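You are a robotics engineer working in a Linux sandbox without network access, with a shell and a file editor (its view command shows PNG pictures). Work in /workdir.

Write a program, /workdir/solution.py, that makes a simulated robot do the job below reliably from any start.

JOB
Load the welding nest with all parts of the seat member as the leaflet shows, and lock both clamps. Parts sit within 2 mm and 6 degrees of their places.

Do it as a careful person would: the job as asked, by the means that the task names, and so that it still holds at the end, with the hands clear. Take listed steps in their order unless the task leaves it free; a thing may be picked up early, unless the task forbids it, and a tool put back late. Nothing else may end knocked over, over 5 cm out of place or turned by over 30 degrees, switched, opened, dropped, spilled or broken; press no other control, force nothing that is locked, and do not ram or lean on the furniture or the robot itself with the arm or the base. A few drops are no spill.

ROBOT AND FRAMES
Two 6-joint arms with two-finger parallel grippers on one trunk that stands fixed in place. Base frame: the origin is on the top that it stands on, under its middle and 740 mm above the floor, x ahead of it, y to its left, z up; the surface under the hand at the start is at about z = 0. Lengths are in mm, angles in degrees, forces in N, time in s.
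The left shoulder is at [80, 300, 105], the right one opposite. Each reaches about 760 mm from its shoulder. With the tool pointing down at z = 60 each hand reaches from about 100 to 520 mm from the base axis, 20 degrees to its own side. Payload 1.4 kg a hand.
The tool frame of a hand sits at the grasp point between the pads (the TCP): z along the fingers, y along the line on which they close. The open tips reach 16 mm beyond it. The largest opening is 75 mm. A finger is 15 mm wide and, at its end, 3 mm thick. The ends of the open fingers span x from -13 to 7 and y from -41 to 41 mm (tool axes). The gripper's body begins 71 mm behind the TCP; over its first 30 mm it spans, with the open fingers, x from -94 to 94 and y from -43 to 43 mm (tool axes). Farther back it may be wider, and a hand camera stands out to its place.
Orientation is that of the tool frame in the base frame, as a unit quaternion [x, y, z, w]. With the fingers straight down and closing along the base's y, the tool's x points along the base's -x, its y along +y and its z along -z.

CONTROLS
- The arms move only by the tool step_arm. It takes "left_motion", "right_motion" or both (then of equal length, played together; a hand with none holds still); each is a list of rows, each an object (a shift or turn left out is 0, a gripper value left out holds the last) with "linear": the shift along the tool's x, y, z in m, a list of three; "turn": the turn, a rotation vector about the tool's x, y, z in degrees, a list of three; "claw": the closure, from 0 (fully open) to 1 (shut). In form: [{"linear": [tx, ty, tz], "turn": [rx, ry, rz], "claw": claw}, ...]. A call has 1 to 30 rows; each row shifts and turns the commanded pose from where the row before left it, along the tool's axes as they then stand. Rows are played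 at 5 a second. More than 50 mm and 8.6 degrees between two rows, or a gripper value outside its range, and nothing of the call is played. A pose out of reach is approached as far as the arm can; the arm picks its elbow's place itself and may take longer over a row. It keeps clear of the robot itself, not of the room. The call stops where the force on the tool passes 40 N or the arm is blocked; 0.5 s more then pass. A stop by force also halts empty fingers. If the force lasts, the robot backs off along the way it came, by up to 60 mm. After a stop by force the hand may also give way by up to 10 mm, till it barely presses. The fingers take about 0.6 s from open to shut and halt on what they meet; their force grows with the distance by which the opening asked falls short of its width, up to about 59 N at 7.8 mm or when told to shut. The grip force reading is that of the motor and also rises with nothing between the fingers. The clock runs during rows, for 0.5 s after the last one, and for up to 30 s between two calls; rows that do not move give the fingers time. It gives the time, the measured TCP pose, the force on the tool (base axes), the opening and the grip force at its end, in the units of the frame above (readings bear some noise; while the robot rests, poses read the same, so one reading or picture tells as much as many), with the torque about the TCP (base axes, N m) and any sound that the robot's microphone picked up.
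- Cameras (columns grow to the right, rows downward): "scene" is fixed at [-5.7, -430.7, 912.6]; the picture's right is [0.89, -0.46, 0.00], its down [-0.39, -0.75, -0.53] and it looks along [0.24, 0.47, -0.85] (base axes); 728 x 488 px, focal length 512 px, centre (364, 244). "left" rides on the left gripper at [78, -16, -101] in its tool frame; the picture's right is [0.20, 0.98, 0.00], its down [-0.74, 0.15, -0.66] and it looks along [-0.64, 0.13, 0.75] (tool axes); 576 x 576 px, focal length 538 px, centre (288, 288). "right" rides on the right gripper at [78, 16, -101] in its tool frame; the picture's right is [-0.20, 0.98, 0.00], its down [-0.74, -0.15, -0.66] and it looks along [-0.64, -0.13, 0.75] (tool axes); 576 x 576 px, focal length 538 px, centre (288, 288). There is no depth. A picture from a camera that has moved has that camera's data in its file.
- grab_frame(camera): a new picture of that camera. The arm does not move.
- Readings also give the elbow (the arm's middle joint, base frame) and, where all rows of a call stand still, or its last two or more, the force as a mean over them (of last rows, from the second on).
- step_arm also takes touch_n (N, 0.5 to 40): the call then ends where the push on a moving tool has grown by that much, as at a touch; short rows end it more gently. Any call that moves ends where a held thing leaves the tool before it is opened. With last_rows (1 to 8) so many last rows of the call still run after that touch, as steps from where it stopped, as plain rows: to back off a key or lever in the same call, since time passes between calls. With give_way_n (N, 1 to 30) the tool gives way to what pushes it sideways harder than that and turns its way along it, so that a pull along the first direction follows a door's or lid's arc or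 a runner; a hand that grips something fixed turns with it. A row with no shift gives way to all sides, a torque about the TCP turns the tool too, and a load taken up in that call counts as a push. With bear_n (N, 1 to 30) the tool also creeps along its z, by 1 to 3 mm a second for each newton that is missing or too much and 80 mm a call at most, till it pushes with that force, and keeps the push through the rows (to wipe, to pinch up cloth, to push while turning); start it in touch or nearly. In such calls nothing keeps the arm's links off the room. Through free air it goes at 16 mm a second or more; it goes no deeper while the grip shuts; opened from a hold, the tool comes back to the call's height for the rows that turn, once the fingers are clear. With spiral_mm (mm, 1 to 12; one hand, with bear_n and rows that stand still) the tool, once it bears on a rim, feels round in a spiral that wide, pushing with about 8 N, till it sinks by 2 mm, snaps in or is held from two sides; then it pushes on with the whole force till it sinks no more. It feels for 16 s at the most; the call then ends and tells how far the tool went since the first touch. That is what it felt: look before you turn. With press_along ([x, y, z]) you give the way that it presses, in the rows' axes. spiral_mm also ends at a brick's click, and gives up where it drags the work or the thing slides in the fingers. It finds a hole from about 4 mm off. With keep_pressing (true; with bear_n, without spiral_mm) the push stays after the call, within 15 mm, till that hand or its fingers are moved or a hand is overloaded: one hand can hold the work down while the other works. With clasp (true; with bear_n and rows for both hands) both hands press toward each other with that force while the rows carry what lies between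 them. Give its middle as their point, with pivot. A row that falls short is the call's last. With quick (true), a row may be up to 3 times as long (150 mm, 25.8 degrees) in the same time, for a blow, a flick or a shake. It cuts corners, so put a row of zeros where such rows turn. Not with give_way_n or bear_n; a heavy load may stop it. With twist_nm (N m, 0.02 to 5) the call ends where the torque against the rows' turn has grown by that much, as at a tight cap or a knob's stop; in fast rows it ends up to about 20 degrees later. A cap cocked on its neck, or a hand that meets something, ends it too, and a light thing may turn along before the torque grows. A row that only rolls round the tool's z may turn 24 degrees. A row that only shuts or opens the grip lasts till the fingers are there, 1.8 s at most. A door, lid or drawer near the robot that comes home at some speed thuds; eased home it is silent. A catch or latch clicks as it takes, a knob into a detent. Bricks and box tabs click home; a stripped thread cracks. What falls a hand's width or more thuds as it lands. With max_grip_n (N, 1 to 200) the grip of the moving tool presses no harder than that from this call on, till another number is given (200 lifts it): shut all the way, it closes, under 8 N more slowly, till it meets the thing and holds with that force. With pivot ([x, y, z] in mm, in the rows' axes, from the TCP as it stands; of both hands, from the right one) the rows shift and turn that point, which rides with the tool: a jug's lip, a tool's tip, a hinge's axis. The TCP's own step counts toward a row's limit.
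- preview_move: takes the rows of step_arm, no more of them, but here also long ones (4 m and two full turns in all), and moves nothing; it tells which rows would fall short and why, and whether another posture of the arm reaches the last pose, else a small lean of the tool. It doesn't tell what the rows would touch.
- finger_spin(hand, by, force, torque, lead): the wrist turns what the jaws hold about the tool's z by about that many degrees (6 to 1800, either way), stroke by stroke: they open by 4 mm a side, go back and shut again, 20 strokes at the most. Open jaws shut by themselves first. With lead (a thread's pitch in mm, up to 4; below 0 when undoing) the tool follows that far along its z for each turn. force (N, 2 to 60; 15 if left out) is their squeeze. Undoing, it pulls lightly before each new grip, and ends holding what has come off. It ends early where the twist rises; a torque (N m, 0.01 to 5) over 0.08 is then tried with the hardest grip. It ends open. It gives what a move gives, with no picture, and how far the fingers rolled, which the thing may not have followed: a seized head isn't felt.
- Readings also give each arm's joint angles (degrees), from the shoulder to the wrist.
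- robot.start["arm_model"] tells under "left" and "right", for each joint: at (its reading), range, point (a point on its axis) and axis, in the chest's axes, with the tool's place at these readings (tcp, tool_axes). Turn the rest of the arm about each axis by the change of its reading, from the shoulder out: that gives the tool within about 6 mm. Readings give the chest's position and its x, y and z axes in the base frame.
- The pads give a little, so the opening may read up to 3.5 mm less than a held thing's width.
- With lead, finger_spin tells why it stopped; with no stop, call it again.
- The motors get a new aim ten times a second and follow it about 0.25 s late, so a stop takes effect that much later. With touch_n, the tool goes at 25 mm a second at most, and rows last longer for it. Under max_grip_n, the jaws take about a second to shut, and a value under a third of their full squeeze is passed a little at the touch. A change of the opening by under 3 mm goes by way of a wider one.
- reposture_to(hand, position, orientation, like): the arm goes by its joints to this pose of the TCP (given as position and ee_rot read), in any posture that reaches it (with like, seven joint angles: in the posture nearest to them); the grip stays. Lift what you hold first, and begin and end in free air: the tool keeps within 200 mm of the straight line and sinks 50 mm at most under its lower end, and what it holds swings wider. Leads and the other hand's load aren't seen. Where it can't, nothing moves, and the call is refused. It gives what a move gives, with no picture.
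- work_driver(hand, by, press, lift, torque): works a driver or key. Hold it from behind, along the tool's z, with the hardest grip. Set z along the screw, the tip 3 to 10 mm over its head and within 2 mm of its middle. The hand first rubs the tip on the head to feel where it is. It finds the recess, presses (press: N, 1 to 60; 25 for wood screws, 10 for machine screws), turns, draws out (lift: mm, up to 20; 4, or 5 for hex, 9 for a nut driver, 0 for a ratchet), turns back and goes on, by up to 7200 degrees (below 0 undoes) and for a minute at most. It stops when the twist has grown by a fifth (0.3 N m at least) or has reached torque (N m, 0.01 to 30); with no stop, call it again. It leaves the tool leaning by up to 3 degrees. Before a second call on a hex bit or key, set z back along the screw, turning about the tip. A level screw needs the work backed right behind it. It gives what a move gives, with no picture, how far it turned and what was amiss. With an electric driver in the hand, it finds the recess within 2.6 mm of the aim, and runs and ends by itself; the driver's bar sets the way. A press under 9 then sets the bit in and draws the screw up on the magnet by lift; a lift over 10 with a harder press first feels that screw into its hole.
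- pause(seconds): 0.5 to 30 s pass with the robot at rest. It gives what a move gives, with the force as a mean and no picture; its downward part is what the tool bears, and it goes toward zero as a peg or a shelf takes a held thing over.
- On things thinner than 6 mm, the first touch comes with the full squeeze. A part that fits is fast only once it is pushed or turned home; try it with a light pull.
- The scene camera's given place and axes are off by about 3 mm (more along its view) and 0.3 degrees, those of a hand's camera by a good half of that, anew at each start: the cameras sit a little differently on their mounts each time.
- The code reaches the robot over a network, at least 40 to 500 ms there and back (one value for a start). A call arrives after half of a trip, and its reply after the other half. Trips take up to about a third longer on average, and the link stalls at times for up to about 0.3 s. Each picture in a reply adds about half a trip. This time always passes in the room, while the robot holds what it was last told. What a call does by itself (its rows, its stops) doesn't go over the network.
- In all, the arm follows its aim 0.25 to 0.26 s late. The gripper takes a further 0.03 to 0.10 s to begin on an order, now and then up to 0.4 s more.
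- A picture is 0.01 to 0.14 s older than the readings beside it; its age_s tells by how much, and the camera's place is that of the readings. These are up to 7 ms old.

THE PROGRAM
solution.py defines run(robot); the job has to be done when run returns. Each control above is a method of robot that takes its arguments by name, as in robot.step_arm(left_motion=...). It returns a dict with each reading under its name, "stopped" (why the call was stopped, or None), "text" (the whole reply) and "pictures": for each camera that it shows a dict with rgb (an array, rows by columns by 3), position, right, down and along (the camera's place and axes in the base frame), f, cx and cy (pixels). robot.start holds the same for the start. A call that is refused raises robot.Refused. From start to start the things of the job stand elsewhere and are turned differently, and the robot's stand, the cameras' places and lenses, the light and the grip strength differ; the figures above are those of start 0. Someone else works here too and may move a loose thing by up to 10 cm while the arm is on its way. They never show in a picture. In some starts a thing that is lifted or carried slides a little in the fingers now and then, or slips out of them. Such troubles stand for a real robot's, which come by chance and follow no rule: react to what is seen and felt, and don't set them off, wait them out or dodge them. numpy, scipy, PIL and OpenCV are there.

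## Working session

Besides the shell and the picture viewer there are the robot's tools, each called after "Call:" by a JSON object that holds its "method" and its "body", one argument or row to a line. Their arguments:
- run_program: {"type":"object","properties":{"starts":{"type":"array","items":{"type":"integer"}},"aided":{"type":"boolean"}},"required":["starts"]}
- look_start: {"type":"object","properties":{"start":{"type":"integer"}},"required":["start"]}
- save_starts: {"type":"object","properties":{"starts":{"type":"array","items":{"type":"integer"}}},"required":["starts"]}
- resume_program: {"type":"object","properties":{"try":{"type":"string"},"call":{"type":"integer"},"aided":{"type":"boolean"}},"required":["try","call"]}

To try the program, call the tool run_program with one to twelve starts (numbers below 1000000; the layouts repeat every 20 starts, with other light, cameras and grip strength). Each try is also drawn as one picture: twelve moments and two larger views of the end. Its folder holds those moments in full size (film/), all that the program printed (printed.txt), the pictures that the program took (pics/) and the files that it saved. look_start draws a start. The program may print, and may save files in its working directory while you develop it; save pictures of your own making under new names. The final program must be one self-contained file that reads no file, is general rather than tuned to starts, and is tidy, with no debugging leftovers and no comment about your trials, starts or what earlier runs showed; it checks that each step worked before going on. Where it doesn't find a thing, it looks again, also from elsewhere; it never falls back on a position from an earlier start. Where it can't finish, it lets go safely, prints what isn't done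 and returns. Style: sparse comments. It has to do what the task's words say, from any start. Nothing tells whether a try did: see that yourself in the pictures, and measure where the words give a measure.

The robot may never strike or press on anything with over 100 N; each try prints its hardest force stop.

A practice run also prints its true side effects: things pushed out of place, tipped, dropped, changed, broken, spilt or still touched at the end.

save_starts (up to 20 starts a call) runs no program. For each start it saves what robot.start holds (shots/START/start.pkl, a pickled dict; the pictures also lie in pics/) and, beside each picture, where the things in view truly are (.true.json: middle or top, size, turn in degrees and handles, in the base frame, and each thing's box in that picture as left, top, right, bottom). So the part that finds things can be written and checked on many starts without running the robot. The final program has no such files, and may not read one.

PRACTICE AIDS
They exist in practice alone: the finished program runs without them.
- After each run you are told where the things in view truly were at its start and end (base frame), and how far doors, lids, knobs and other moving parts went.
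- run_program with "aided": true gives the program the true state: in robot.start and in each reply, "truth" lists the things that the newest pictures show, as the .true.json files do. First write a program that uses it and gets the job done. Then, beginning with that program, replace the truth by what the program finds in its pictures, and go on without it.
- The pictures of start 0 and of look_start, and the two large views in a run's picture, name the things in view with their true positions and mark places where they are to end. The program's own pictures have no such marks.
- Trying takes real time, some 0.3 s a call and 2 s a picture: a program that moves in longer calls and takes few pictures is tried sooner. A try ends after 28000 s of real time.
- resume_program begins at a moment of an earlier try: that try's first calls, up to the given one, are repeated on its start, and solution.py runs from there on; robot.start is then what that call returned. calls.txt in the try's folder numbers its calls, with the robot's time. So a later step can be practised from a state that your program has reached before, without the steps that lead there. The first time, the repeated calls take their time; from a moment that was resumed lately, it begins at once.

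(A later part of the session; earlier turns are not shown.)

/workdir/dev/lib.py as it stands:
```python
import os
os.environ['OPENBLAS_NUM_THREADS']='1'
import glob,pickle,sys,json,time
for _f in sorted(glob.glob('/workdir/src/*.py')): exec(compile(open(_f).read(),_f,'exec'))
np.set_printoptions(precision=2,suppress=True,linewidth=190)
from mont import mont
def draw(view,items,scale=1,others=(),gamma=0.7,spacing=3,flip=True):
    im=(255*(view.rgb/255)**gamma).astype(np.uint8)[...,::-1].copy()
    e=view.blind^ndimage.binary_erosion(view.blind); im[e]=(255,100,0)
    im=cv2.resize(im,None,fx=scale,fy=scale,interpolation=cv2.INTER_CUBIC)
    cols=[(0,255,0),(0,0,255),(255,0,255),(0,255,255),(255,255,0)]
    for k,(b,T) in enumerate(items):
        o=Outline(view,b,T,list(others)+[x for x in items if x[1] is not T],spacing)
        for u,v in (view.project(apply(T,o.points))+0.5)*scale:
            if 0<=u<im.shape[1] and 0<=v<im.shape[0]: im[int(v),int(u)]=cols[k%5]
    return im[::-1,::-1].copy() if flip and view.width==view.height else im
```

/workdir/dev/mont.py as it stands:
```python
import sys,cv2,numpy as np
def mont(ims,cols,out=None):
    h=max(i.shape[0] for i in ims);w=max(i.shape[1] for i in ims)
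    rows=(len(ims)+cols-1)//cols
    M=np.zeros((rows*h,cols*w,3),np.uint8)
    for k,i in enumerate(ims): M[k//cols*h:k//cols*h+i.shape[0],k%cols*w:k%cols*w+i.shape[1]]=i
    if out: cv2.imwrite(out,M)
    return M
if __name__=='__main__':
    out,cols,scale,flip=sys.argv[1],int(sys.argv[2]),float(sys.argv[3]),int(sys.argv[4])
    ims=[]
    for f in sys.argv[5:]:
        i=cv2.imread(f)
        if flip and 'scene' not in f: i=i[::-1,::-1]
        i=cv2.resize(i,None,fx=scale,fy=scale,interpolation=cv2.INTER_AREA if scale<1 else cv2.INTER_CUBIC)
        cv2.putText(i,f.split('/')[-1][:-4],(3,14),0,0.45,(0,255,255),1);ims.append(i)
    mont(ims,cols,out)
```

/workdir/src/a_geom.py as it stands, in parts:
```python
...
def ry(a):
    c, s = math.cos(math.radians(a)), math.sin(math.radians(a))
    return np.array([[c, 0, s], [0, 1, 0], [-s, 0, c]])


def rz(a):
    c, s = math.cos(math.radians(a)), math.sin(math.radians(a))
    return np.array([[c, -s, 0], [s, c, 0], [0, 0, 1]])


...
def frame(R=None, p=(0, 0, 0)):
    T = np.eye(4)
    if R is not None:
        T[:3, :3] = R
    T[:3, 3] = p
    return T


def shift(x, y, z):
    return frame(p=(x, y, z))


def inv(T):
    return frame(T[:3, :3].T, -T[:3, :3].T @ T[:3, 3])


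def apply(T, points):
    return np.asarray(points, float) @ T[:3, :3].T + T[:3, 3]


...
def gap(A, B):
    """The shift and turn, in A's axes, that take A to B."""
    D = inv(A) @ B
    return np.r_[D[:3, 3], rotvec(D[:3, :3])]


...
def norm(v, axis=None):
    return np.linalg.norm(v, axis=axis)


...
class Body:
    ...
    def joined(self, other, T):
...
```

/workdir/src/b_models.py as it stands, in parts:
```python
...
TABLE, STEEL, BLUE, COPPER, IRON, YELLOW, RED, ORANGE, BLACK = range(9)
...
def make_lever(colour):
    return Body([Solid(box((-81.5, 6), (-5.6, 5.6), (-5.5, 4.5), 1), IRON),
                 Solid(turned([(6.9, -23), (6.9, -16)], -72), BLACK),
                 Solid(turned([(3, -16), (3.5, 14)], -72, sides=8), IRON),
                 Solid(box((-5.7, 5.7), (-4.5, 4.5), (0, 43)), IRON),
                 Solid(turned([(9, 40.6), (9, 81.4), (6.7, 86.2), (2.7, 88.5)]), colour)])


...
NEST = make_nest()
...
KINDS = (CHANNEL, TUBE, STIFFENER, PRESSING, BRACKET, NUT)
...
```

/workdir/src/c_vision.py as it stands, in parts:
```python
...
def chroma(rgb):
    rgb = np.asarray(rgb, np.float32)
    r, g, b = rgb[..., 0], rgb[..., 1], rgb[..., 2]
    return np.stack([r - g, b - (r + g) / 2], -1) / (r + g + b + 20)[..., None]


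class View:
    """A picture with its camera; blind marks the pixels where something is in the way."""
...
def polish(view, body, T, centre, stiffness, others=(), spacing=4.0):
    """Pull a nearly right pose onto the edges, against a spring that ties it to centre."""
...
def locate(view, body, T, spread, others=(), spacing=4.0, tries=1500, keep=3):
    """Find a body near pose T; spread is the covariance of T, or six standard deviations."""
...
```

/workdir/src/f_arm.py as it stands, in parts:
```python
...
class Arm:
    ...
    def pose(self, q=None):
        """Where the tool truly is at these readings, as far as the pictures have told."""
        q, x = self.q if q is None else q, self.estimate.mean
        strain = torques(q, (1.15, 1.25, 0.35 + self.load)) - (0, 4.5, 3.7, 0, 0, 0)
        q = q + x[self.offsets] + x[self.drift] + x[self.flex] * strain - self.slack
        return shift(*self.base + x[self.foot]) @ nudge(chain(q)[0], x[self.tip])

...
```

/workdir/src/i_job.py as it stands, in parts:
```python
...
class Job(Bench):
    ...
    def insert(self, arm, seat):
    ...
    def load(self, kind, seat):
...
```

```bash
cd /workdir; t(){ grep -v "^ \|Traceback\|offsets\|^$" runs/012_start$1/log.txt | tail -$2 | cut -c1-175; echo; }; t 0 10; t 3 5; t 4 9; t 5 9; grep -v "      at" runs/012_start6/log.txt | head -22| cut -c1-175; t 7 5; t 10 12
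```

```text
[53 t62 c4]       at [315.5 108.3  58.3] err [-4.4  3.  -0.7] [0.7 0.8 0.3] F [ 0.5 -1.2  2.4] w 43.4
[54 t63 c4]       at [315.6 108.   52.6] err [-4.3  2.6  1.9] [0.7 0.9 0.3] F [-0.3  0.5  4.9] w 43.4
[56 t67 c5]       at [315.  109.   90.6] err [ -6.    5.2 -34.9] [ 3.   3.9 -0.4] F [ -1.2  -1.6 -23.8] w 54.2
[57 t67 c5]     see nest 0.45 n471 d [-0.7 -0.6  0.6 -0.2 -1.2  0.4] 
[57 t67 c5]     see channel 0.82 n486 d [ 2.4  0.7 -0.8 -0.6  1.3  0.3] vs truth [-0.7  2.1 -1. ] tilt 0
[57 t67 c5] LOAD crush tube 
[57 t67 c6]   plan tube [ 468.4 -149.1    0.     0.     0.   170.7] 1 right (0, 0, -8, 0) q [11.5 35.3 -9.  61.8  7.9 95.9] give 0
[58 t70 c6]   REPLY stopped in row 4 (left hand): the force on the tool passed its limit at 52 N (the readings are from after the stop); the commanded pose is now the measured
[58 t70 c6]   TROUBLE in load : stopped in row 4 (left hand): the force on the tool passed its limit at 52 N (the readings are from after the stop); the commanded pose is now 
<run_path>.Trouble: stopped in row 4 (left hand): the force on the tool passed its limit at 52 N (the readings are from after the stop); the commanded pose is now the measured

[164 t237 c23]     settle 0.7/1.5 in 1
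[165 t237 c23]     see pressing 0.44 n706 d [-1.  -1.7  1.1 -0.1  0.5  0.3] vs truth [ 3.3  2.  -0.8] tilt 0
[165 t237 c23]   TROUBLE in pick : the flanged pressing is not where it was
[165 t237 c23]   TROUBLE in load : the flanged pressing is not where it was
<run_path>.Trouble: the flanged pressing is not where it was

[196 t221 c18]     settle 1.4/1.5 in 2
[197 t221 c18]     see pressing 0.53 n696 d [-1.7 -1.9  1.  -0.4  0.2  0.3] vs truth [5.5 0.1 1.6] tilt 0
[200 t224 c18]     settle 1.2/1.2 in 3
[201 t225 c18]     width 50.7
[203 t227 c18]     see pressing 0.53 n601 d [ 0.2 -0.3  0.4 -2.4 -0.1 -0. ] vs truth [3.7 0.2 2.1] tilt 1
[203 t227 c18] INSERT left 
[203 t227 c21]   TROUBLE in insert : no free way
[203 t227 c21]   TROUBLE in load : no free way
<run_path>.Trouble: no free way

[163 t242 c18]     settle 1.2/1.2 in 1
[164 t244 c18]     width 50.3
[166 t246 c18]     see pressing 0.50 n739 d [ 4.1  0.7 -4.1  0.3 -1.6 -0.5] vs truth [ 4.9  7.6 -4.9] tilt 2
[166 t246 c18] INSERT left 
[168 t257 c20]       at [315.5 303.2 145.8] err [ 4.1 -1.8  0.9] [-0.1 -1.  -0.1] F [-3.2  0.1 -4.6] w 50.3
[169 t257 c20]     see pressing 0.50 n738 d [ 1.6  0.3 -0.6  0.2  0.3  0.1] vs truth [ 2.3 -4.6 -5.1] tilt 3
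[169 t257 c20]   TROUBLE in insert : the flanged pressing is not seen in the fingers
[169 t257 c20]   TROUBLE in load : the flanged pressing is not seen in the fingers
<run_path>.Trouble: the flanged pressing is not seen in the fingers

[10 t18 c1]     see nest 0.67 n347 d [-3.3  4.1 -1.6  0.1  0.2  0.2] 
[10 t18 c1] LOAD narrow channel 
[10 t18 c1]   plan channel [168.2 531.7   0.    0.    0.   -7.3] 1 left (0, 0, 16, 0) q [ 66.3   0.1  37.6  48.3 -15.4  73.3] give 0
[13 t24 c2]     see channel 0.78 n316 d [-18.5 -19.5   0.2  -2.2   1.2  -2.8] vs truth [-3.1 -3.8 -0.1] tilt 0
[13 t24 c2] PICK left    
[15 t27 c2]     settle 2.1/2.5 in 0
[16 t27 c2]     see channel 0.77 n566 d [-0.5  2.  -0.5 -0.1 -0.4 -0.7] vs truth [-3.8 -2.6 -0.1] tilt 0
[19 t30 c2]     settle 0.7/1.5 in 2
[20 t30 c2]     see channel 0.74 n538 d [ 0.8  3.7 -0.4  0.2 -0.2 -0.4] vs truth [-4.  -2.3 -0.1] tilt 0
[26 t37 c2]     settle 0.9/1.2 in 6
[27 t39 c2]     width 43.4
[29 t41 c2]     see channel 0.66 n434 d [-1.6 -0.7 -0.  -0.   0.1 -0. ] vs truth [-3.6 -1.1 -1.2] tilt 0
[29 t41 c2] INSERT left 
[31 t47 c3]     see channel 0.62 n436 d [-0.7 -0.2  0.1 -0.3  0.   0. ] vs truth [10.5 29.3 -3. ] tilt 2
[31 t47 c3]     see nest 0.67 n263 d [ 6.  -6.4 -2.4 -0.6  2.3 -2.5] 
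[32 t49 c3]     settle 1.7/2.0 in 0
[33 t49 c4]     see channel 0.61 n428 d [ 1.7 -0.1  0.  -0.1  0.1  0. ] vs truth [ 4.  32.6  0.4] tilt 1
[33 t49 c4]     see nest 0.62 n271 d [ 2.8  0.1  1.2 -0.   0.   0.2] 
[36 t53 c4]     settle 0.5/0.9 in 3
[43 t61 c4]     settle 1.4/2.0 in 2
[44 t61 c4]     see channel 0.61 n427 d [ 0.3 -0.   0.  -0.   0.3  0. ] vs truth [ 1.8 31.5 -1.2] tilt 1
[44 t61 c4]     see nest 0.62 n268 d [ 0.3 -0.4  0.1 -0.   0.2 -0. ] 
[65 t110 c9]     see nest 0.62 n249 d [-1.7 -0.3 -1.2 -0.1  0.2 -0.6] 
[65 t110 c9]     see tube 0.49 n32 d [-0.8  0.5 -0.8  0.1 -1.3 -0.1] vs truth [-1.1  1.  -0.2] tilt 0
[65 t110 c9]   TROUBLE in pick : the crush tube is not where it was
[65 t110 c9]   TROUBLE in load : the crush tube is not where it was
<run_path>.Trouble: the crush tube is not where it was

[161 t243 c16]     see pressing 0.73 n744 d [ 5.1  1.4 -0.   0.6 -0.1  0.6] vs truth [-1.4 -0.9 -0.7] tilt 0
[161 t243 c16] PICK right    
[164 t248 c16]     settle 2.4/2.5 in 1
[165 t248 c16]     see pressing 0.59 n853 d [ 0.1  0.  -1.6  0.2 -0.   0.1] vs truth [-1.8 -1.2 -0.8] tilt 0
[167 t252 c16]     settle 1.1/1.5 in 1
[168 t252 c16]     see pressing 0.53 n695 d [-0.8  1.3  1.1  0.3  0.3 -0.1] vs truth [-1.6 -1.2 -0.8] tilt 0
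[175 t261 c16]     settle 2.1/1.2 in 7
[176 t263 c16]     width 50.5
[178 t265 c16]     see pressing 0.48 n543 d [ 0.8 -1.5  0.2  0.2 -0.3  0.2] vs truth [-0.1  1.7 -2.4] tilt 0
[178 t265 c16]   TROUBLE in pick : the flanged pressing is not seen in the fingers
[178 t265 c16]   TROUBLE in load : the flanged pressing is not seen in the fingers
<run_path>.Trouble: the flanged pressing is not seen in the fingers
```

```bash
cd /workdir; l(){ ls runs/012_start$1/ov/* | tail -$2; }; python3 dev/mont.py tmp/m.jpg 4 0.75 0 $(l 0 1) $(l 3 1) $(l 5 2) $(l 6 1) $(l 7 1) $(l 10 2)
```

```text
(no output)
```

View /workdir/tmp/m.jpg

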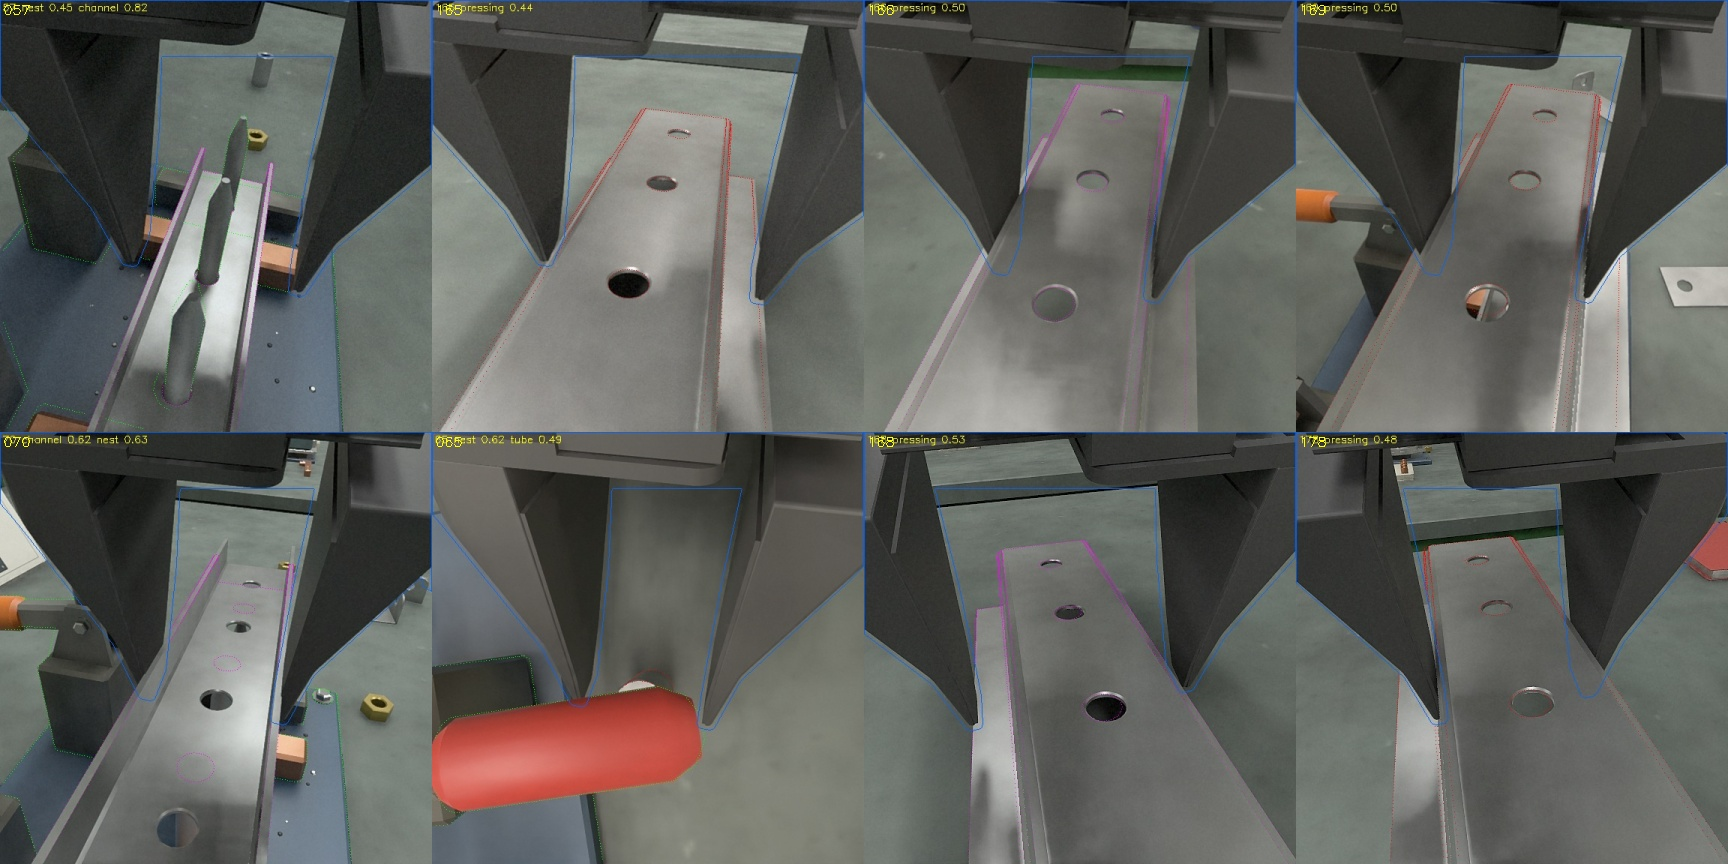

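```bash
cd /workdir; cat > dev/plot.py <<'E'
import cv2,numpy as np
COL=[(255,0,0),(0,140,0),(0,0,255),(200,0,200),(0,170,200),(180,180,0),(0,0,0),(120,120,120)]
def plot(series,xl,yl,title='',size=(420,320),line=False,grid=(1,1),r=2):
    W,H=size;im=np.full((H,W,3),255,np.uint8)
    X=lambda x:int((x-xl[0])/(xl[1]-xl[0])*W);Y=lambda y:int(H-(y-yl[0])/(yl[1]-yl[0])*H)
    for x in np.arange(np.ceil(xl[0]/grid[0]),xl[1]/grid[0])*grid[0]: cv2.line(im,(X(x),0),(X(x),H),(225,)*3 if x else (150,)*3);cv2.putText(im,f'{x:g}',(X(x)+2,H-4),0,.35,(0,0,0))
    for y in np.arange(np.ceil(yl[0]/grid[1]),yl[1]/grid[1])*grid[1]: cv2.line(im,(0,Y(y)),(W,Y(y)),(225,)*3 if y else (150,)*3);cv2.putText(im,f'{y:g}',(2,Y(y)-2),0,.35,(0,0,0))
    for k,(xs,ys) in enumerate(series):
        p=[(X(x),Y(y)) for x,y in zip(xs,ys)]
        for a in p: cv2.circle(im,a,r,COL[k%8],-1)
        if line:
            for a,b in zip(p,p[1:]): cv2.line(im,a,b,COL[k%8])
    cv2.putText(im,title,(30,14),0,.45,(0,0,0));cv2.rectangle(im,(0,0),(W-1,H-1),(0,0,0));return im
E
cat > dev/servo1.py <<'E'
from lib import *
from plot import plot
ims=[]
for run,side in(('012_start2','left'),('012_start2','right'),('010_start9','right')):
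    M=[m for m in pickle.load(open(f'runs/{run}/log.pkl','rb'))['moves'] if m['side']==side and m['load']<.1 and (len(m['args'])<2 or m['args'][1])]
    q0,q,a0,a=(np.array([m[k] for m in M]) for k in('q0','q','a0','aim'))
    for j in range(5):
        d=(q-q0)[:,j];r=(a-q)[:,j];big=np.abs(d)>3
        ims.append(plot([(d[~big],r[~big]),(np.sign(d[big])*(3+np.log10(np.abs(d[big]))/3),r[big])],(-4,4),(-2.6,2.6),f'{run} {side} J{j+1}: aim-q vs dq',(360,300)))
mont(ims,5,'tmp/m.png')
E
python3 dev/servo1.py
```

```text
(no output)
```

View /workdir/tmp/m.png

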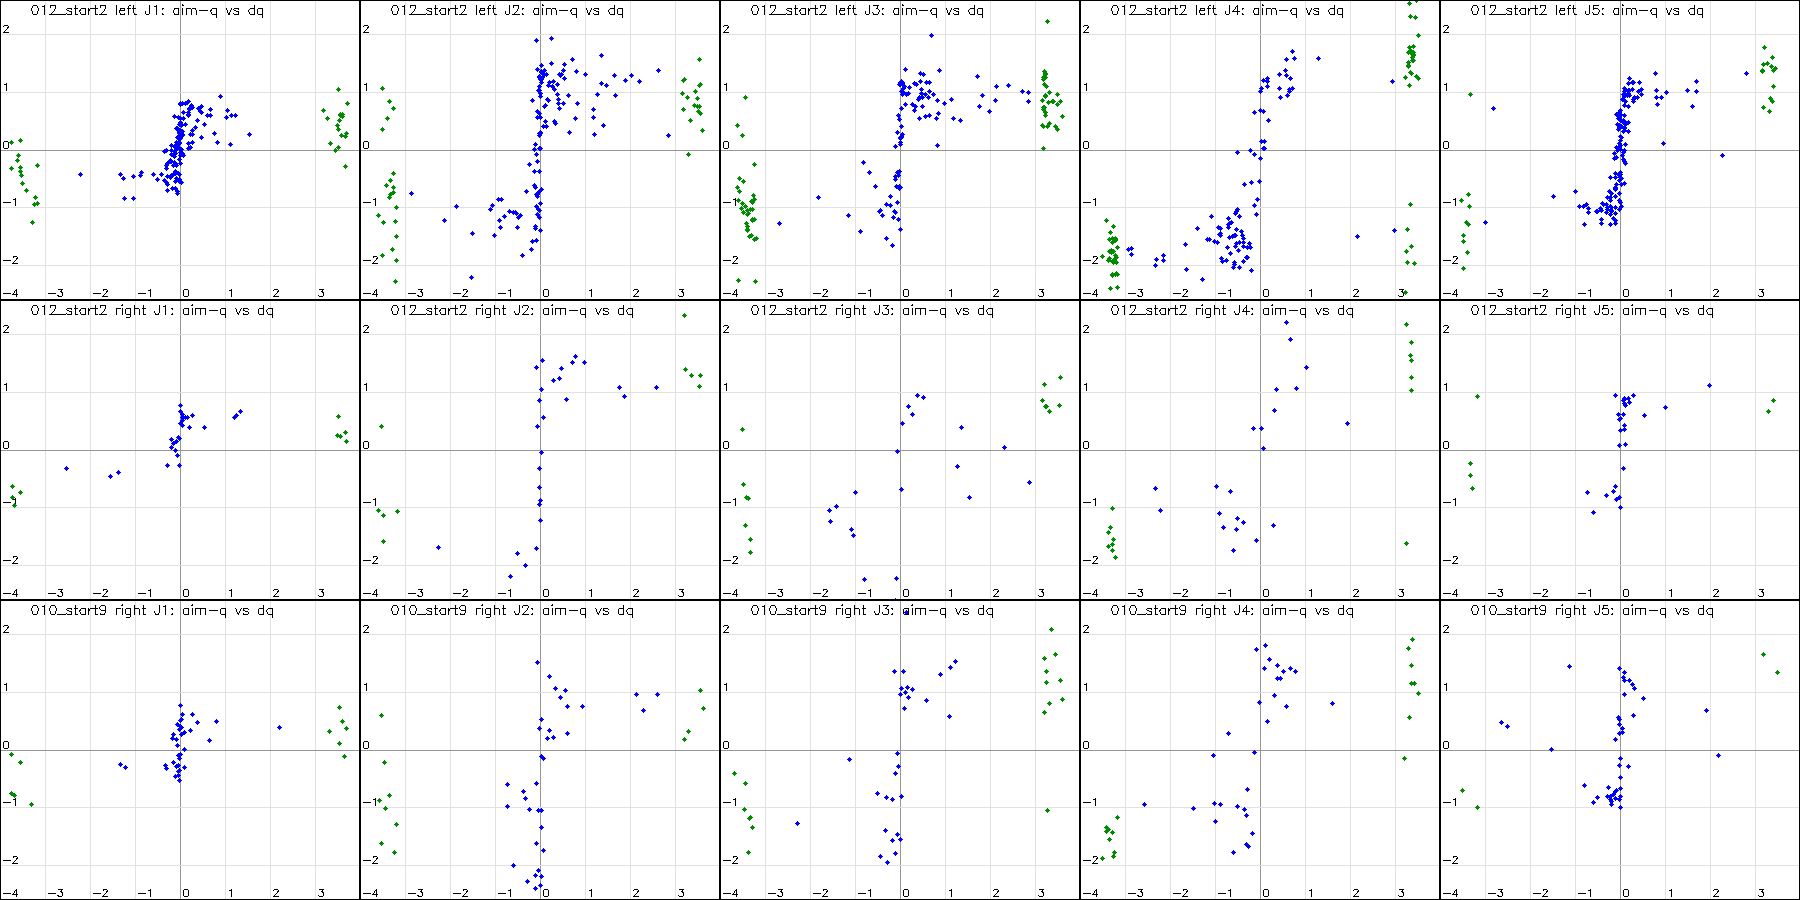

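```bash
cd /workdir; cat > dev/servo2.py <<'E'
from lib import *
run=sys.argv[1];M=pickle.load(open(f'runs/{run}/log.pkl','rb'))['moves']
f=lambda v:' '.join(f'{x:5.2f}' for x in v[:5])
for r in sys.argv[2:]:
    a,b=map(int,r.split('-'))
    for m in M:
        if a<=m['n']<=b: print(m['n'],'want',f(m['path'][-1]-m['q0']),'| got',f(m['q']-m['q0']),'| lead',f(m['aim']-m['q']),'| F',m['F'])
    print()
E
python3 dev/servo2.py 010_start9 29-39 94-102 151-161 433-446; grep -h settle runs/012*/log.txt runs/010*/printed.txt | awk '{split($5,a,"/"); n[a[2]]++; c[a[2]]+=$7; if(a[1]>a[2])f[a[2]]++} END{for(k in n)print k,n[k],c[k]/n[k],f[k]}'
```

```text
29 want -0.07 -0.10  0.89 -0.44  0.02 | got -0.05  0.02  0.76 -0.56  0.03 | lead -0.43 -0.04  0.78 -1.30 -0.63 | F [0.3 0.1 1.1]
30 want -0.02 -0.12  0.12  0.11  0.02 | got  0.00 -0.07  0.03 -0.10  0.00 | lead -0.43 -0.84  0.81 -0.41 -0.48 | F [ 1.5 -0.3 -0.8]
31 want -0.02 -0.13  0.09  0.21  0.03 | got -0.01 -0.01  0.03  0.13 -0.01 | lead -0.42 -1.71  0.83  0.97 -0.28 | F [ 4.3 -1.   0.1]
32 want -0.01 -0.12  0.07  0.21  0.04 | got  0.02 -0.04  0.07  0.02  0.01 | lead -0.44 -1.68  0.76  1.64 -0.06 | F [ 5.2 -1.   0.8]
33 want -0.01 -0.08 -0.01  0.21  0.04 | got -0.12 -0.05  0.13  0.18  0.09 | lead -0.30 -1.68  0.57  1.57  0.11 | F [ 5.4 -0.1  0.4]
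34 want  0.09 -0.04 -0.14  0.07  0.05 | got  0.09  0.05 -0.08  0.48 -0.01 | lead -0.13 -1.73 -0.39  1.15  0.42 | F [ 1.5 -0.1 -2.7]
35 want  0.09 -0.04 -0.11 -0.41  0.05 | got  0.18 -0.03 -0.04 -0.31  0.09 | lead -0.05 -1.65 -1.15 -1.45  0.60 | F [ 1.1  0.1 -3.3]
36 want  0.09 -0.04 -0.07 -0.30  0.05 | got  0.01 -0.05 -0.47 -0.32  0.11 | lead  0.21 -1.63 -1.23 -1.40  0.58 | F [ 0.1 -1.2 -3. ]
37 want  0.09 -0.01  0.39  0.01 -0.05 | got  0.13 -0.01  0.26 -0.14 -0.08 | lead  0.35 -1.64  0.90 -1.16  0.32 | F [ 4.1 -2.9  1.8]
38 want -0.00  0.00  0.17  0.15 -0.05 | got  0.07 -0.08  0.39  0.08 -0.12 | lead  0.27 -1.56  0.61 -0.13  0.13 | F [ 4.9 -2.7  0.7]
39 want -0.07  0.12  0.65 -0.76 -0.04 | got -0.03 -0.01  0.49 -0.50 -0.02 | lead  0.08 -0.70  0.88 -1.66 -0.13 | F [ 3.1 -2.2  1.3]

94 want -0.16  0.08 -0.07  0.43  0.22 | got -0.10 -0.02  0.22  0.54  0.20 | lead -0.40  1.11  0.58  1.16  1.31 | F [-4.5  2.9 -0.4]
96 want  0.00  0.63 -0.62 -0.19  0.10 | got -0.02  0.57 -1.76  0.25  0.39 | lead -0.36  1.07  0.19 -0.45  1.01 | F [-7.1  6.1 -1. ]
97 want  0.03  0.07  1.10 -0.43 -0.29 | got -0.05  0.08  0.43 -0.15 -0.11 | lead -0.24  1.04  2.04 -1.92 -0.75 | F [ 0.7 -1.7  3.5]
98 want  0.07 -0.01  0.71 -0.43 -0.29 | got  0.05 -0.01  1.31 -0.84 -0.09 | lead -0.07  1.01  1.10 -1.38 -0.84 | F [ 1.2 -0.8  1.7]
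99 want  0.07 -0.01 -0.60  0.36 -0.28 | got  0.15 -0.01 -1.02  0.34 -0.51 | lead  0.00  0.96 -0.13  0.89 -0.51 | F [-7.5  3.7 -1.5]
100 want  0.07 -0.01  0.38  0.22  0.23 | got  0.13  0.04  0.28  0.66  0.11 | lead  0.09  0.85  1.50  1.20  0.87 | F [0.9 0.2 2.6]
101 want  0.06 -0.03  0.13 -0.43  0.23 | got -0.02 -0.01  0.79 -0.20  0.49 | lead  0.29  0.63  0.79 -1.73  1.04 | F [-2.3  0.9  0.7]
102 want  0.06 -0.04 -0.66 -0.43 -0.17 | got  0.10 -0.01 -1.69 -0.08 -0.00 | lead  0.23  0.39  0.69 -1.93 -0.03 | F [-7.5  3.3 -1. ]

151 want  0.03  0.03  1.04 -1.17 -0.25 | got  0.03  0.14  1.10 -1.33  0.03 | lead -0.46  0.74  1.01 -1.72 -0.71 | F [-0.5  0.4  1.9]
152 want  0.03 -0.11 -0.07  0.16 -0.27 | got -0.01 -0.02 -0.04 -0.03 -0.60 | lead -0.38  0.01  0.54 -0.53 -0.86 | F [0.3 0.4 0.2]
153 want  0.03 -0.10 -0.08  0.19  0.14 | got  0.09 -0.00 -0.06  0.15 -0.11 | lead -0.39 -0.71  0.05  0.68  0.15 | F [ 0.3 -0.2 -0.7]
154 want  0.03 -0.10 -0.02  0.18  0.26 | got  0.10 -0.08 -0.01  0.47  0.20 | lead -0.42 -1.35 -0.06  1.12  0.97 | F [ 3.   0.6 -1.2]
155 want  0.03 -0.08 -0.02 -0.24  0.26 | got  0.06 -0.19  0.01  0.00  0.14 | lead -0.40 -1.71 -0.18 -0.64  1.06 | F [ 2.  -0.6 -2. ]
156 want  0.03  0.12 -0.02 -0.25  0.12 | got -0.05 -0.12 -0.02 -0.20  0.16 | lead -0.27 -0.77 -0.31 -1.85  0.96 | F [-0.3  0.3 -1.4]
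157 want  0.02  0.24 -0.02 -0.26 -0.04 | got -0.02  0.10  0.03 -0.87 -0.01 | lead -0.18  0.81 -0.46 -1.21  0.72 | F [-2.4  0.3 -0.5]
158 want  0.02  0.22 -0.02  0.62 -0.03 | got  0.14  0.25  0.04  0.99 -0.06 | lead -0.24  0.81 -0.50  0.89  0.56 | F [-3.2 -0.4 -0.9]
159 want  0.00 -0.03 -0.06 -0.18 -0.03 | got -0.09  0.05 -0.05 -0.10  0.09 | lead -0.14  0.57 -0.44 -0.29  0.26 | F [-3.1 -0.1 -1.3]
160 want  0.00 -0.07 -0.05 -0.18 -0.04 | got -0.06 -0.08 -0.00 -0.12 -0.04 | lead -0.07  0.15 -0.49 -1.48  0.01 | F [-2.3 -0.6 -1.7]
161 want -0.00  0.09  0.73 -1.11 -0.04 | got  0.07  0.14  0.68 -0.85 -0.05 | lead -0.15  0.60  1.09 -1.78 -0.20 | F [-1.2  0.2  2. ]

433 want  0.05  0.77  0.41 -0.72 -0.06 | got -0.00  0.95 -0.11 -0.25 -0.10 | lead -0.14  0.75  1.35 -1.68 -0.73 | F [-2.6 -2.6  0.5]
435 want  0.26 -5.69 12.73 -10.47  0.25 | got  0.23 -4.79 11.72 -10.38  0.31 | lead  0.34 -1.78  2.10 -1.55  0.60 | F [4.4 9.  3.7]
436 want  0.24 -1.00  1.03 -0.12  0.13 | got  0.04 -0.09  0.13 -0.17  0.11 | lead  0.53 -2.18  2.38 -1.45  1.34 | F [6.7 8.2 4. ]
437 want  0.24 -0.91  0.89  0.05  0.02 | got  0.05 -0.58  1.24 -1.02 -0.01 | lead  0.62 -2.00  1.54 -0.10  1.41 | F [5.1 8.8 2.6]
438 want  0.24 -0.33 -0.35  1.07  0.02 | got  0.00  0.03 -0.16  0.13  0.20 | lead  0.76 -2.20 -0.85  1.81  1.20 | F [ 1.1 -0.2 -2.6]
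439 want  0.24 -0.33 -0.24  1.14 -0.17 | got  0.27  0.01 -0.50  1.60 -0.11 | lead  0.61 -2.35 -0.76  0.81  0.19 | F [-0.8 -1.6 -4.3]
440 want -0.03 -0.33  0.26 -0.47 -0.17 | got  0.02 -0.11  0.19 -0.31 -0.09 | lead  0.52 -2.41  0.91 -1.64 -0.85 | F [4.7 7.5 0.7]
441 want -0.04 -0.26  0.11 -0.37 -0.17 | got -0.05 -0.29  1.10 -1.00  0.01 | lead  0.44 -2.27  0.58 -0.92 -0.99 | F [4.9 9.8 1.4]
442 want -0.05  0.02 -1.00  0.63 -0.17 | got  0.03 -0.04 -0.09 -0.07 -0.22 | lead  0.27 -2.09 -1.79  1.74 -0.86 | F [ 1.9  2.1 -2.3]
443 want -0.05  0.06 -0.95  0.70  0.03 | got -0.14  0.08 -0.28  0.68  0.02 | lead  0.26 -1.74 -1.95  1.42 -0.66 | F [-1.3 -2.4 -4.3]
444 want -0.05  0.06 -0.67  0.23  0.03 | got -0.07  0.03 -0.44  0.39  0.01 | lead  0.19 -1.34 -1.84  1.24 -0.47 | F [-1.8 -2.4 -3.1]
445 want -0.05 -0.05  0.82 -1.13  0.03 | got -0.05 -0.08  1.11 -0.60 -0.01 | lead  0.08 -1.61  1.42 -1.78 -0.27 | F [4.  7.5 2. ]
446 want -0.05 -0.11  0.76 -1.70  0.03 | got -0.01 -0.06  0.80 -1.12 -0.00 | lead -0.07 -2.34  1.53 -2.09 -0.10 | F [3.8 9.3 2.8]

1.2 41 2.41463 3
0.8 8 5.125 3
0.9 49 4.12245 3
2.0 49 1.02041 
1.5 51 1.39216 1
2 4 0.5 
2.5 55 0.818182 
3 4 1 
```

```bash
cd /workdir; ls runs/012_start8/pics runs/012_start8; cat runs/012_start8/pics/*scene.json | head -c 900; cat > dev/sc1.py <<'E'
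from lib import *
ims=[]
for n in (4,8,10):
    f=sorted(glob.glob(f'runs/012_start{n}/pics/*scene.png'))[-1]
    im=cv2.imread(f);c=chroma(cv2.GaussianBlur(im[...,::-1].astype(np.float32),(0,0),1.3))
    g=np.clip(128+(c[...,0]+.02)*3500,0,255).astype(np.uint8)
    ims+=[im,cv2.cvtColor(g,cv2.COLOR_GRAY2BGR)]
mont(ims,2,'tmp/m.png')
E
python3 dev/sc1.py
```

```text
runs/012_start8:
calls.txt
film
film.png
log.pkl
log.txt
ov
pics
printed.txt
solution.py

runs/012_start8/pics:
000_left.json
000_left.png
000_right.json
000_right.png
000_scene.json
000_scene.png
001_left.json
001_left.png
003_right.json
003_right.png
008_scene.json
008_scene.png
011_scene.json
011_scene.png
014_left.json
014_left.png
{"position": [-138.8, -484.3, 798.1], "right": [0.9152, -0.403, 0.0], "down": [-0.2659, -0.6039, -0.7514], "along": [0.3028, 0.6877, -0.6598], "f": 590.8, "cx": 364.0, "cy": 244.0, "age_s": 0.107}{"position": [-138.8, -484.3, 798.1], "right": [0.9152, -0.403, 0.0], "down": [-0.2659, -0.6039, -0.7514], "along": [0.3028, 0.6877, -0.6598], "f": 590.8, "cx": 364.0, "cy": 244.0, "age_s": 0.089}{"position": [-138.8, -484.3, 798.1], "right": [0.9152, -0.403, 0.0], "down": [-0.2659, -0.6039, -0.7514], "along": [0.3028, 0.6877, -0.6598], "f": 590.8, "cx": 364.0, "cy": 244.0, "age_s": 0.081}
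```

View /workdir/tmp/m.png

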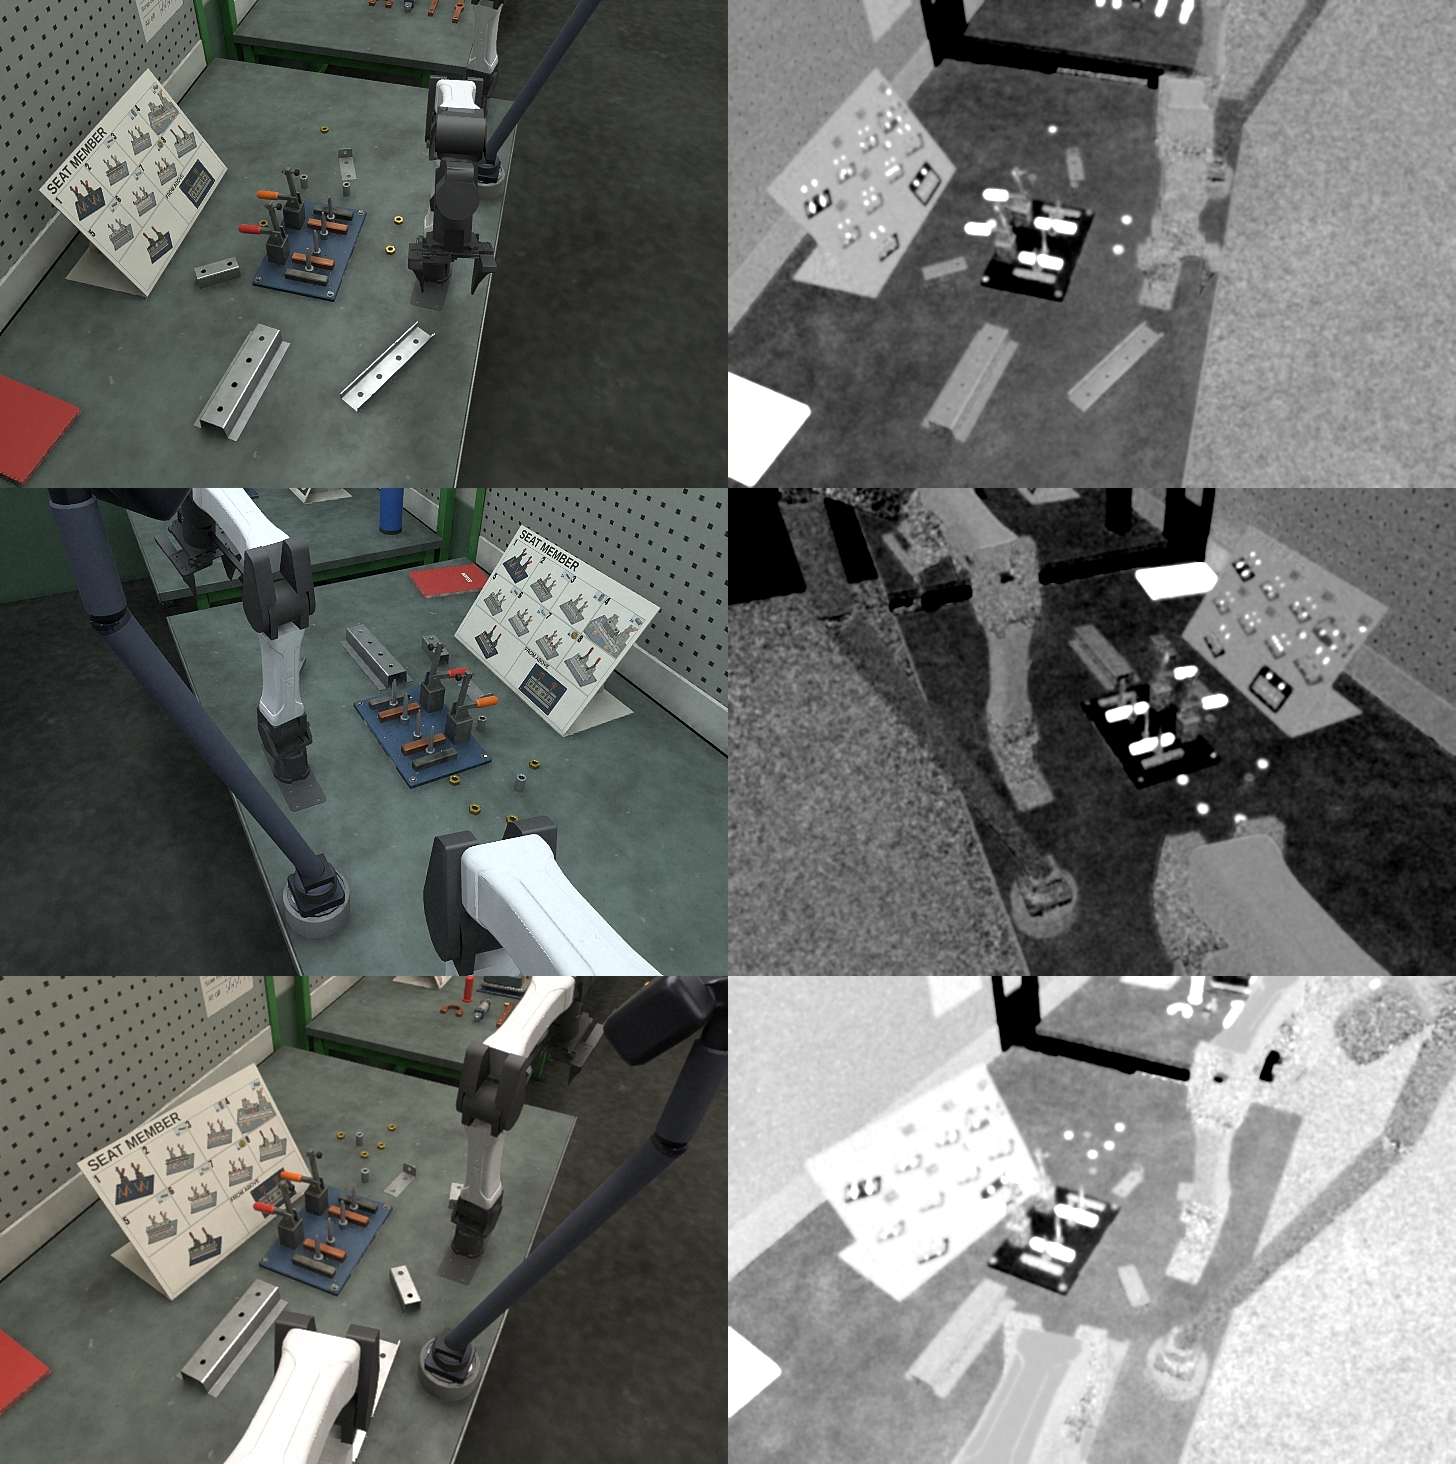

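```bash
cd /workdir; cat >> dev/lib.py <<'E'
def load_view(run,v,pose=None):
    fs=sorted(glob.glob(f"/workdir/runs/{run}/pics/{v['n']+1:03d}_{v['name']}.png"));f=fs[0]
    p=json.load(open(f[:-3]+'json'));p['rgb']=cv2.imread(f)[...,::-1]
    w=View(p,v['pose'] if pose is None else pose);w.blind=np.unpackbits(v['blind']).reshape(w.blind.shape).astype(bool);return w
def log_of(run): return pickle.load(open(f'/workdir/runs/{run}/log.pkl','rb'))
KIND={k.name.split()[-1]:k for k in KINDS}
def true_pose(t,kind):
    R=rz(t['yaw']);return frame(R,(np.array(t['centre'])-R@(kind.body.low+kind.body.high)/2)*(1,1,0))
E
grep "see\|settle" runs/012_start0/log.txt | sed -n 8,20p | cut -c1-150; cat > /tmp/a.py <<'E'
import sys;sys.path.insert(0,'/workdir/dev')
from lib import *
L=log_of('012_start0');v=L['views'][-1];o=v['obs'][-1]
mount=inv(v['tool'][0])@v['pose']
true=frame(rz(90),(315,100,30));tool=true@inv(o['fit'])@o['cam']@inv(mount)
print(tool)
for y in(46,154):
    lev=frame(ry(96.3),(387,y,93))
    print(apply(inv(tool)@lev,[(-72+6.9,0,-23),(-72,6.9,-23),(-72,-6.9,-23),(-72+6.9,0,-16),(-60,0,-5.5)]))
print([t for t in L['truth'] if t['name']=='leaflet'][0])
for v in L['views']: print(v['n'],end=' ')
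E
python3 /tmp/a.py; python3 dev/mont.py tmp/m.jpg 3 1 0 $(ls runs/012_start0/ov/* | tail -3)
```

```text
[22 t32 c3]     settle 0.7/1.2 in 2
[25 t35 c3]     see channel 0.70 n450 d [ 2.7 -0.1 -2.7  0.4 -2.5  0.2] vs truth [-6.1 -3.  -7.9] tilt 1
[25 t35 c3]     see nest 0.61 n103 d [ 2.8  0.6 -1.2 -1.3  0.   1.3] 
[27 t39 c3]     see channel 0.79 n456 d [-0.1  0.  -0.1  0.2 -0.  -0. ] vs truth [-9.5  3.9 -9.4] tilt 1
[27 t39 c4]     see nest 0.55 n293 d [-4.3  6.4 -7.2  2.6 -0.2  0.7] 
[30 t42 c4]     settle 1.7/2.0 in 2
[31 t42 c4]     see channel 0.79 n456 d [ 0.1  0.  -0.   0.1  0.   0. ] vs truth [-6.7  3.3 -2.7] tilt 2
[31 t42 c4]     see nest 0.56 n282 d [-2.3  0.6 -0.5  0.3 -0.3  0.1] 
[32 t44 c4]     settle 0.4/0.9 in 1
[38 t49 c4]     settle 1.5/2.0 in 1
[39 t49 c4]     see channel 0.81 n461 d [ 0.3 -0.1 -0.  -0.3 -1.1  0.1] vs truth [-5.   2.6 -3.9] tilt 2
[39 t49 c4]     see nest 0.57 n265 d [-1.3  0.  -1.3  0.1 -0.1  0.4] 
[45 t54 c4]     settle 0.5/0.9 in 6
[[  0.01   1.    -0.1  312.78]
 [  0.99  -0.02  -0.14 104.55]
 [ -0.14  -0.1   -0.99  90.89]
 [  0.     0.     0.     1.  ]]
[[-67.42  52.64 -65.9 ]
 [-61.55  52.59 -73.7 ]
 [-75.21  52.87 -71.76]
 [-67.26  59.64 -65.83]
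 [-66.32  70.07 -60.69]]
[[ 39.49  50.46 -81.06]
 [ 45.36  50.41 -88.85]
 [ 31.7   50.69 -86.92]
 [ 39.65  57.46 -80.99]
 [ 40.59  67.9  -75.84]]
{'name': 'leaflet', 'centre': [696.0, 137.0, 133.0], 'size': [420.0, 193.0, 265.0], 'yaw': -89.0, 'tilt': 0, 'foot_top_z': [0.0, 265.0]}
7 10 13 17 20 25 27 31 39 57 
```

View /workdir/tmp/m.jpg

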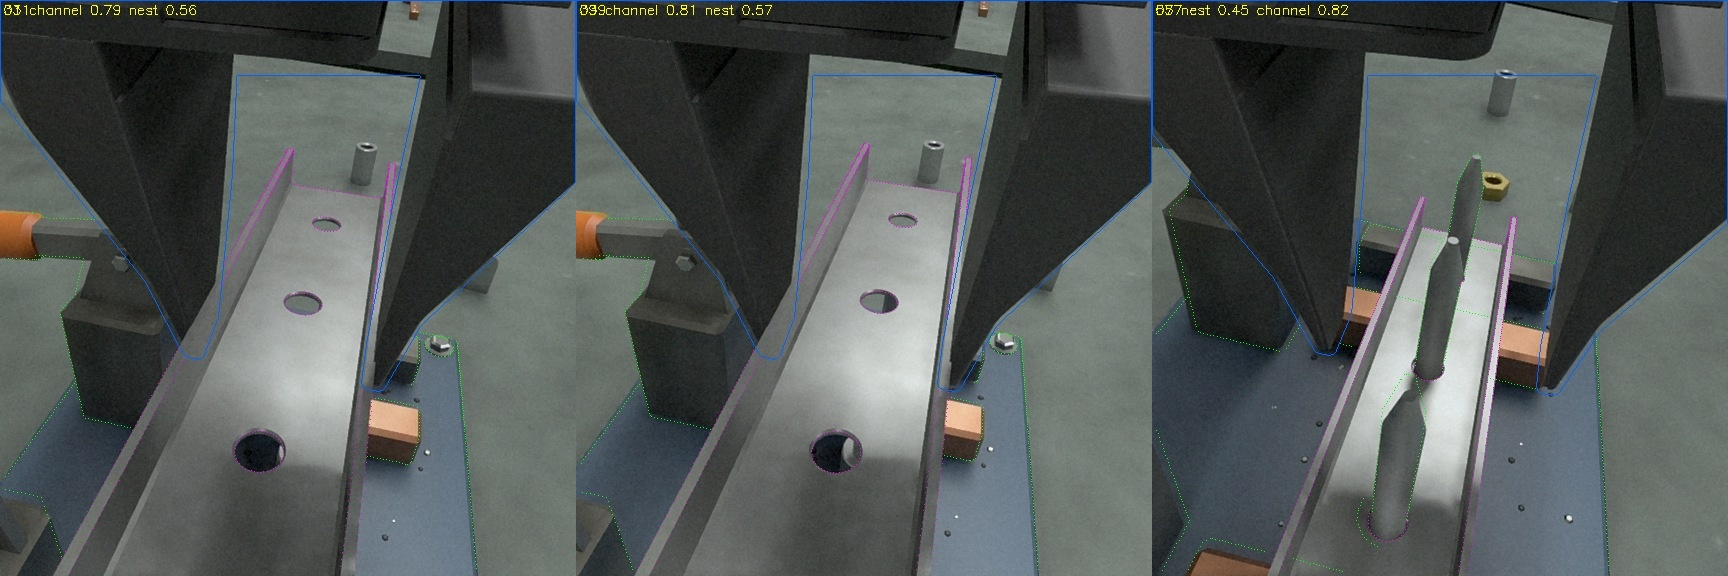

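```bash
cd /workdir; cat > dev/ident0.py <<'E'
"""refit nest views with a wide prior"""
from lib import *
out={}
seats=[(k,s) for k in KINDS for s in k.seats]
for run in sys.argv[1:]:
    L=log_of(run);N=shift(*np.array([t for t in L['truth'] if t['name']=='red nest clamp'][0]['pivot'])-[72,54,93])
    body=NEST.joined(make_lever(RED),frame(ry(98),(72,54,93))).joined(make_lever(ORANGE),frame(ry(98),(72,-54,93)))
    done=0;R=[]
    for v in L['views']:
        if v['name']=='scene' or done==11: continue
        w=load_view(run,v);i=v['name']=='right'
        m=[m for m in L['moves'] if m['side']==v['name'] and m['n']<v['n']]
        rec=dict(n=v['n'],side=v['name'],q=v['q'][i],aim=m[-1]['aim'],load=m[-1]['load'],mount=inv(v['tool'][i])@v['pose'],moves=len(m))
        oth=[(KIND[o['name']].body,inv(o['cam'])@o['fit']) for o in v['obs'] if o['name'] in KIND]
        for o in v['obs']:
            if o['name']=='nest' and o['count']>150:
                w.pose=N@inv(o['fit'])@o['cam']
                f=locate(w,body,N,[3,3,3,1,1,1],[(b,w.pose@T) for b,T in oth],tries=600)
                f2=polish(w,body,N,N,np.diag(1/np.array([9,9,9,3,3,3.])**2),[(b,w.pose@T) for b,T in oth])
                f=max(f,f2,key=lambda f:f.score)
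                R.append(dict(rec,name='nest',seen=inv(w.pose)@f.pose,info=f.information,true=N,score=f.score,old=o['score']))
            elif o['name'] in KIND and not o['held'] and o['score']>.5:
                k=KIND[o['name']]
                if o['fit'][2,3]>20: body=body.joined(k.body,seats[done][1]);done+=1
                else:
                    tr=min((true_pose(t,k)@u for t in L['truth'] if t['name']==k.name for u in k.turns),key=lambda T:norm(gap(T,o['fit'])))
                    if norm(gap(tr,o['fit'])[:3])<35:
                        w.pose=o['cam'];f=polish(w,k.body,o['fit'],o['fit'],np.diag(1/np.array([9,9,9,3,3,3.])**2))
                        R.append(dict(rec,name=o['name'],seen=inv(w.pose)@f.pose,info=f.information,true=tr,score=f.score,old=o['score']))
    out[run]=R;print(run,len(R),'nest gain',np.array([r['score']-r['old'] for r in R if r['name']=='nest']).round(2))
pickle.dump(out,open('tmp/ident.pkl','wb'))
E
time python3 dev/ident0.py 010_start9 012_start{0,1,2,3,4,5,10}; head -9 runs/012_start0/log.txt | cut -c1-150;  tail -2 runs/012_start0/log.txt
```

```text
[10 t17 c1]     see nest 0.73 n380 d [-5.2  4.1 -2.7  0.1  0.   0.1] 
[10 t17 c1] LOAD narrow channel 
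[10 t17 c2]   plan channel [131.8  74.7   0.    0.    0.  -67.3] 1 left (0, 0, 16, 0) q [-72.1  -8.8  46.5  36.2   0.5  -4.5] give 0
[13 t23 c2]     see nest 0.61 n105 d [ 3.2 -7.9  6.1  0.9  2.7 -2.3] 
[13 t23 c2]     see channel 0.70 n499 d [ 1.1  0.5 -3.4  0.3 -0.3  0.4] vs truth [-5.4 -1.4 -0.8] tilt 0
[13 t23 c2] PICK left    
[16 t27 c2]     settle 1.2/2.5 in 1
[17 t27 c2]     see channel 0.64 n519 d [-1.7 -2.  -2.4 -0.3 -0.  -0.3] vs truth [-5.9 -1.8 -1. ] tilt 0
[19 t29 c2]     settle 1.2/1.5 in 1
[58 t70 c6] left offsets [ 0.   0.4  0.2 -0.4  2.  -0.4] flex [ 0.  -0.6  6.3  3.3  3.1  0. ] foot [-3.3 -0.8 -3.3] tip [ 1.9  0.  -1.2 -0.2 -1.6 -0.1] leads [-0.6 -1.1 -1.5 -1.3 -1.4 -0.9  0.4  1.4  1.2  1.8  1.2  1.3]
[58 t70 c6] right offsets [0. 0. 0. 0. 0. 0.] flex [0. 1. 4. 3. 3. 0.] foot [0. 0. 0.] tip [0.  0.  0.  0.7 0.  0. ] leads [-0.1 -1.2 -1.4 -1.2 -1.1 -1.   0.3  1.1  1.2  1.3  1.   0.8]Traceback (most recent call last):
  File "/workdir/dev/ident0.py", line 11, in <module>
    w=load_view(run,v);i=v['name']=='right'
  File "/workdir/dev/lib.py", line 18, in load_view
    fs=sorted(glob.glob(f"/workdir/runs/{run}/pics/{v['n']+1:03d}_{v['name']}.png"));f=fs[0]
                                                                                       ~~^^^
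IndexError: list index out of range

real	0m0.675s
user	0m0.590s
sys	0m0.080s
```

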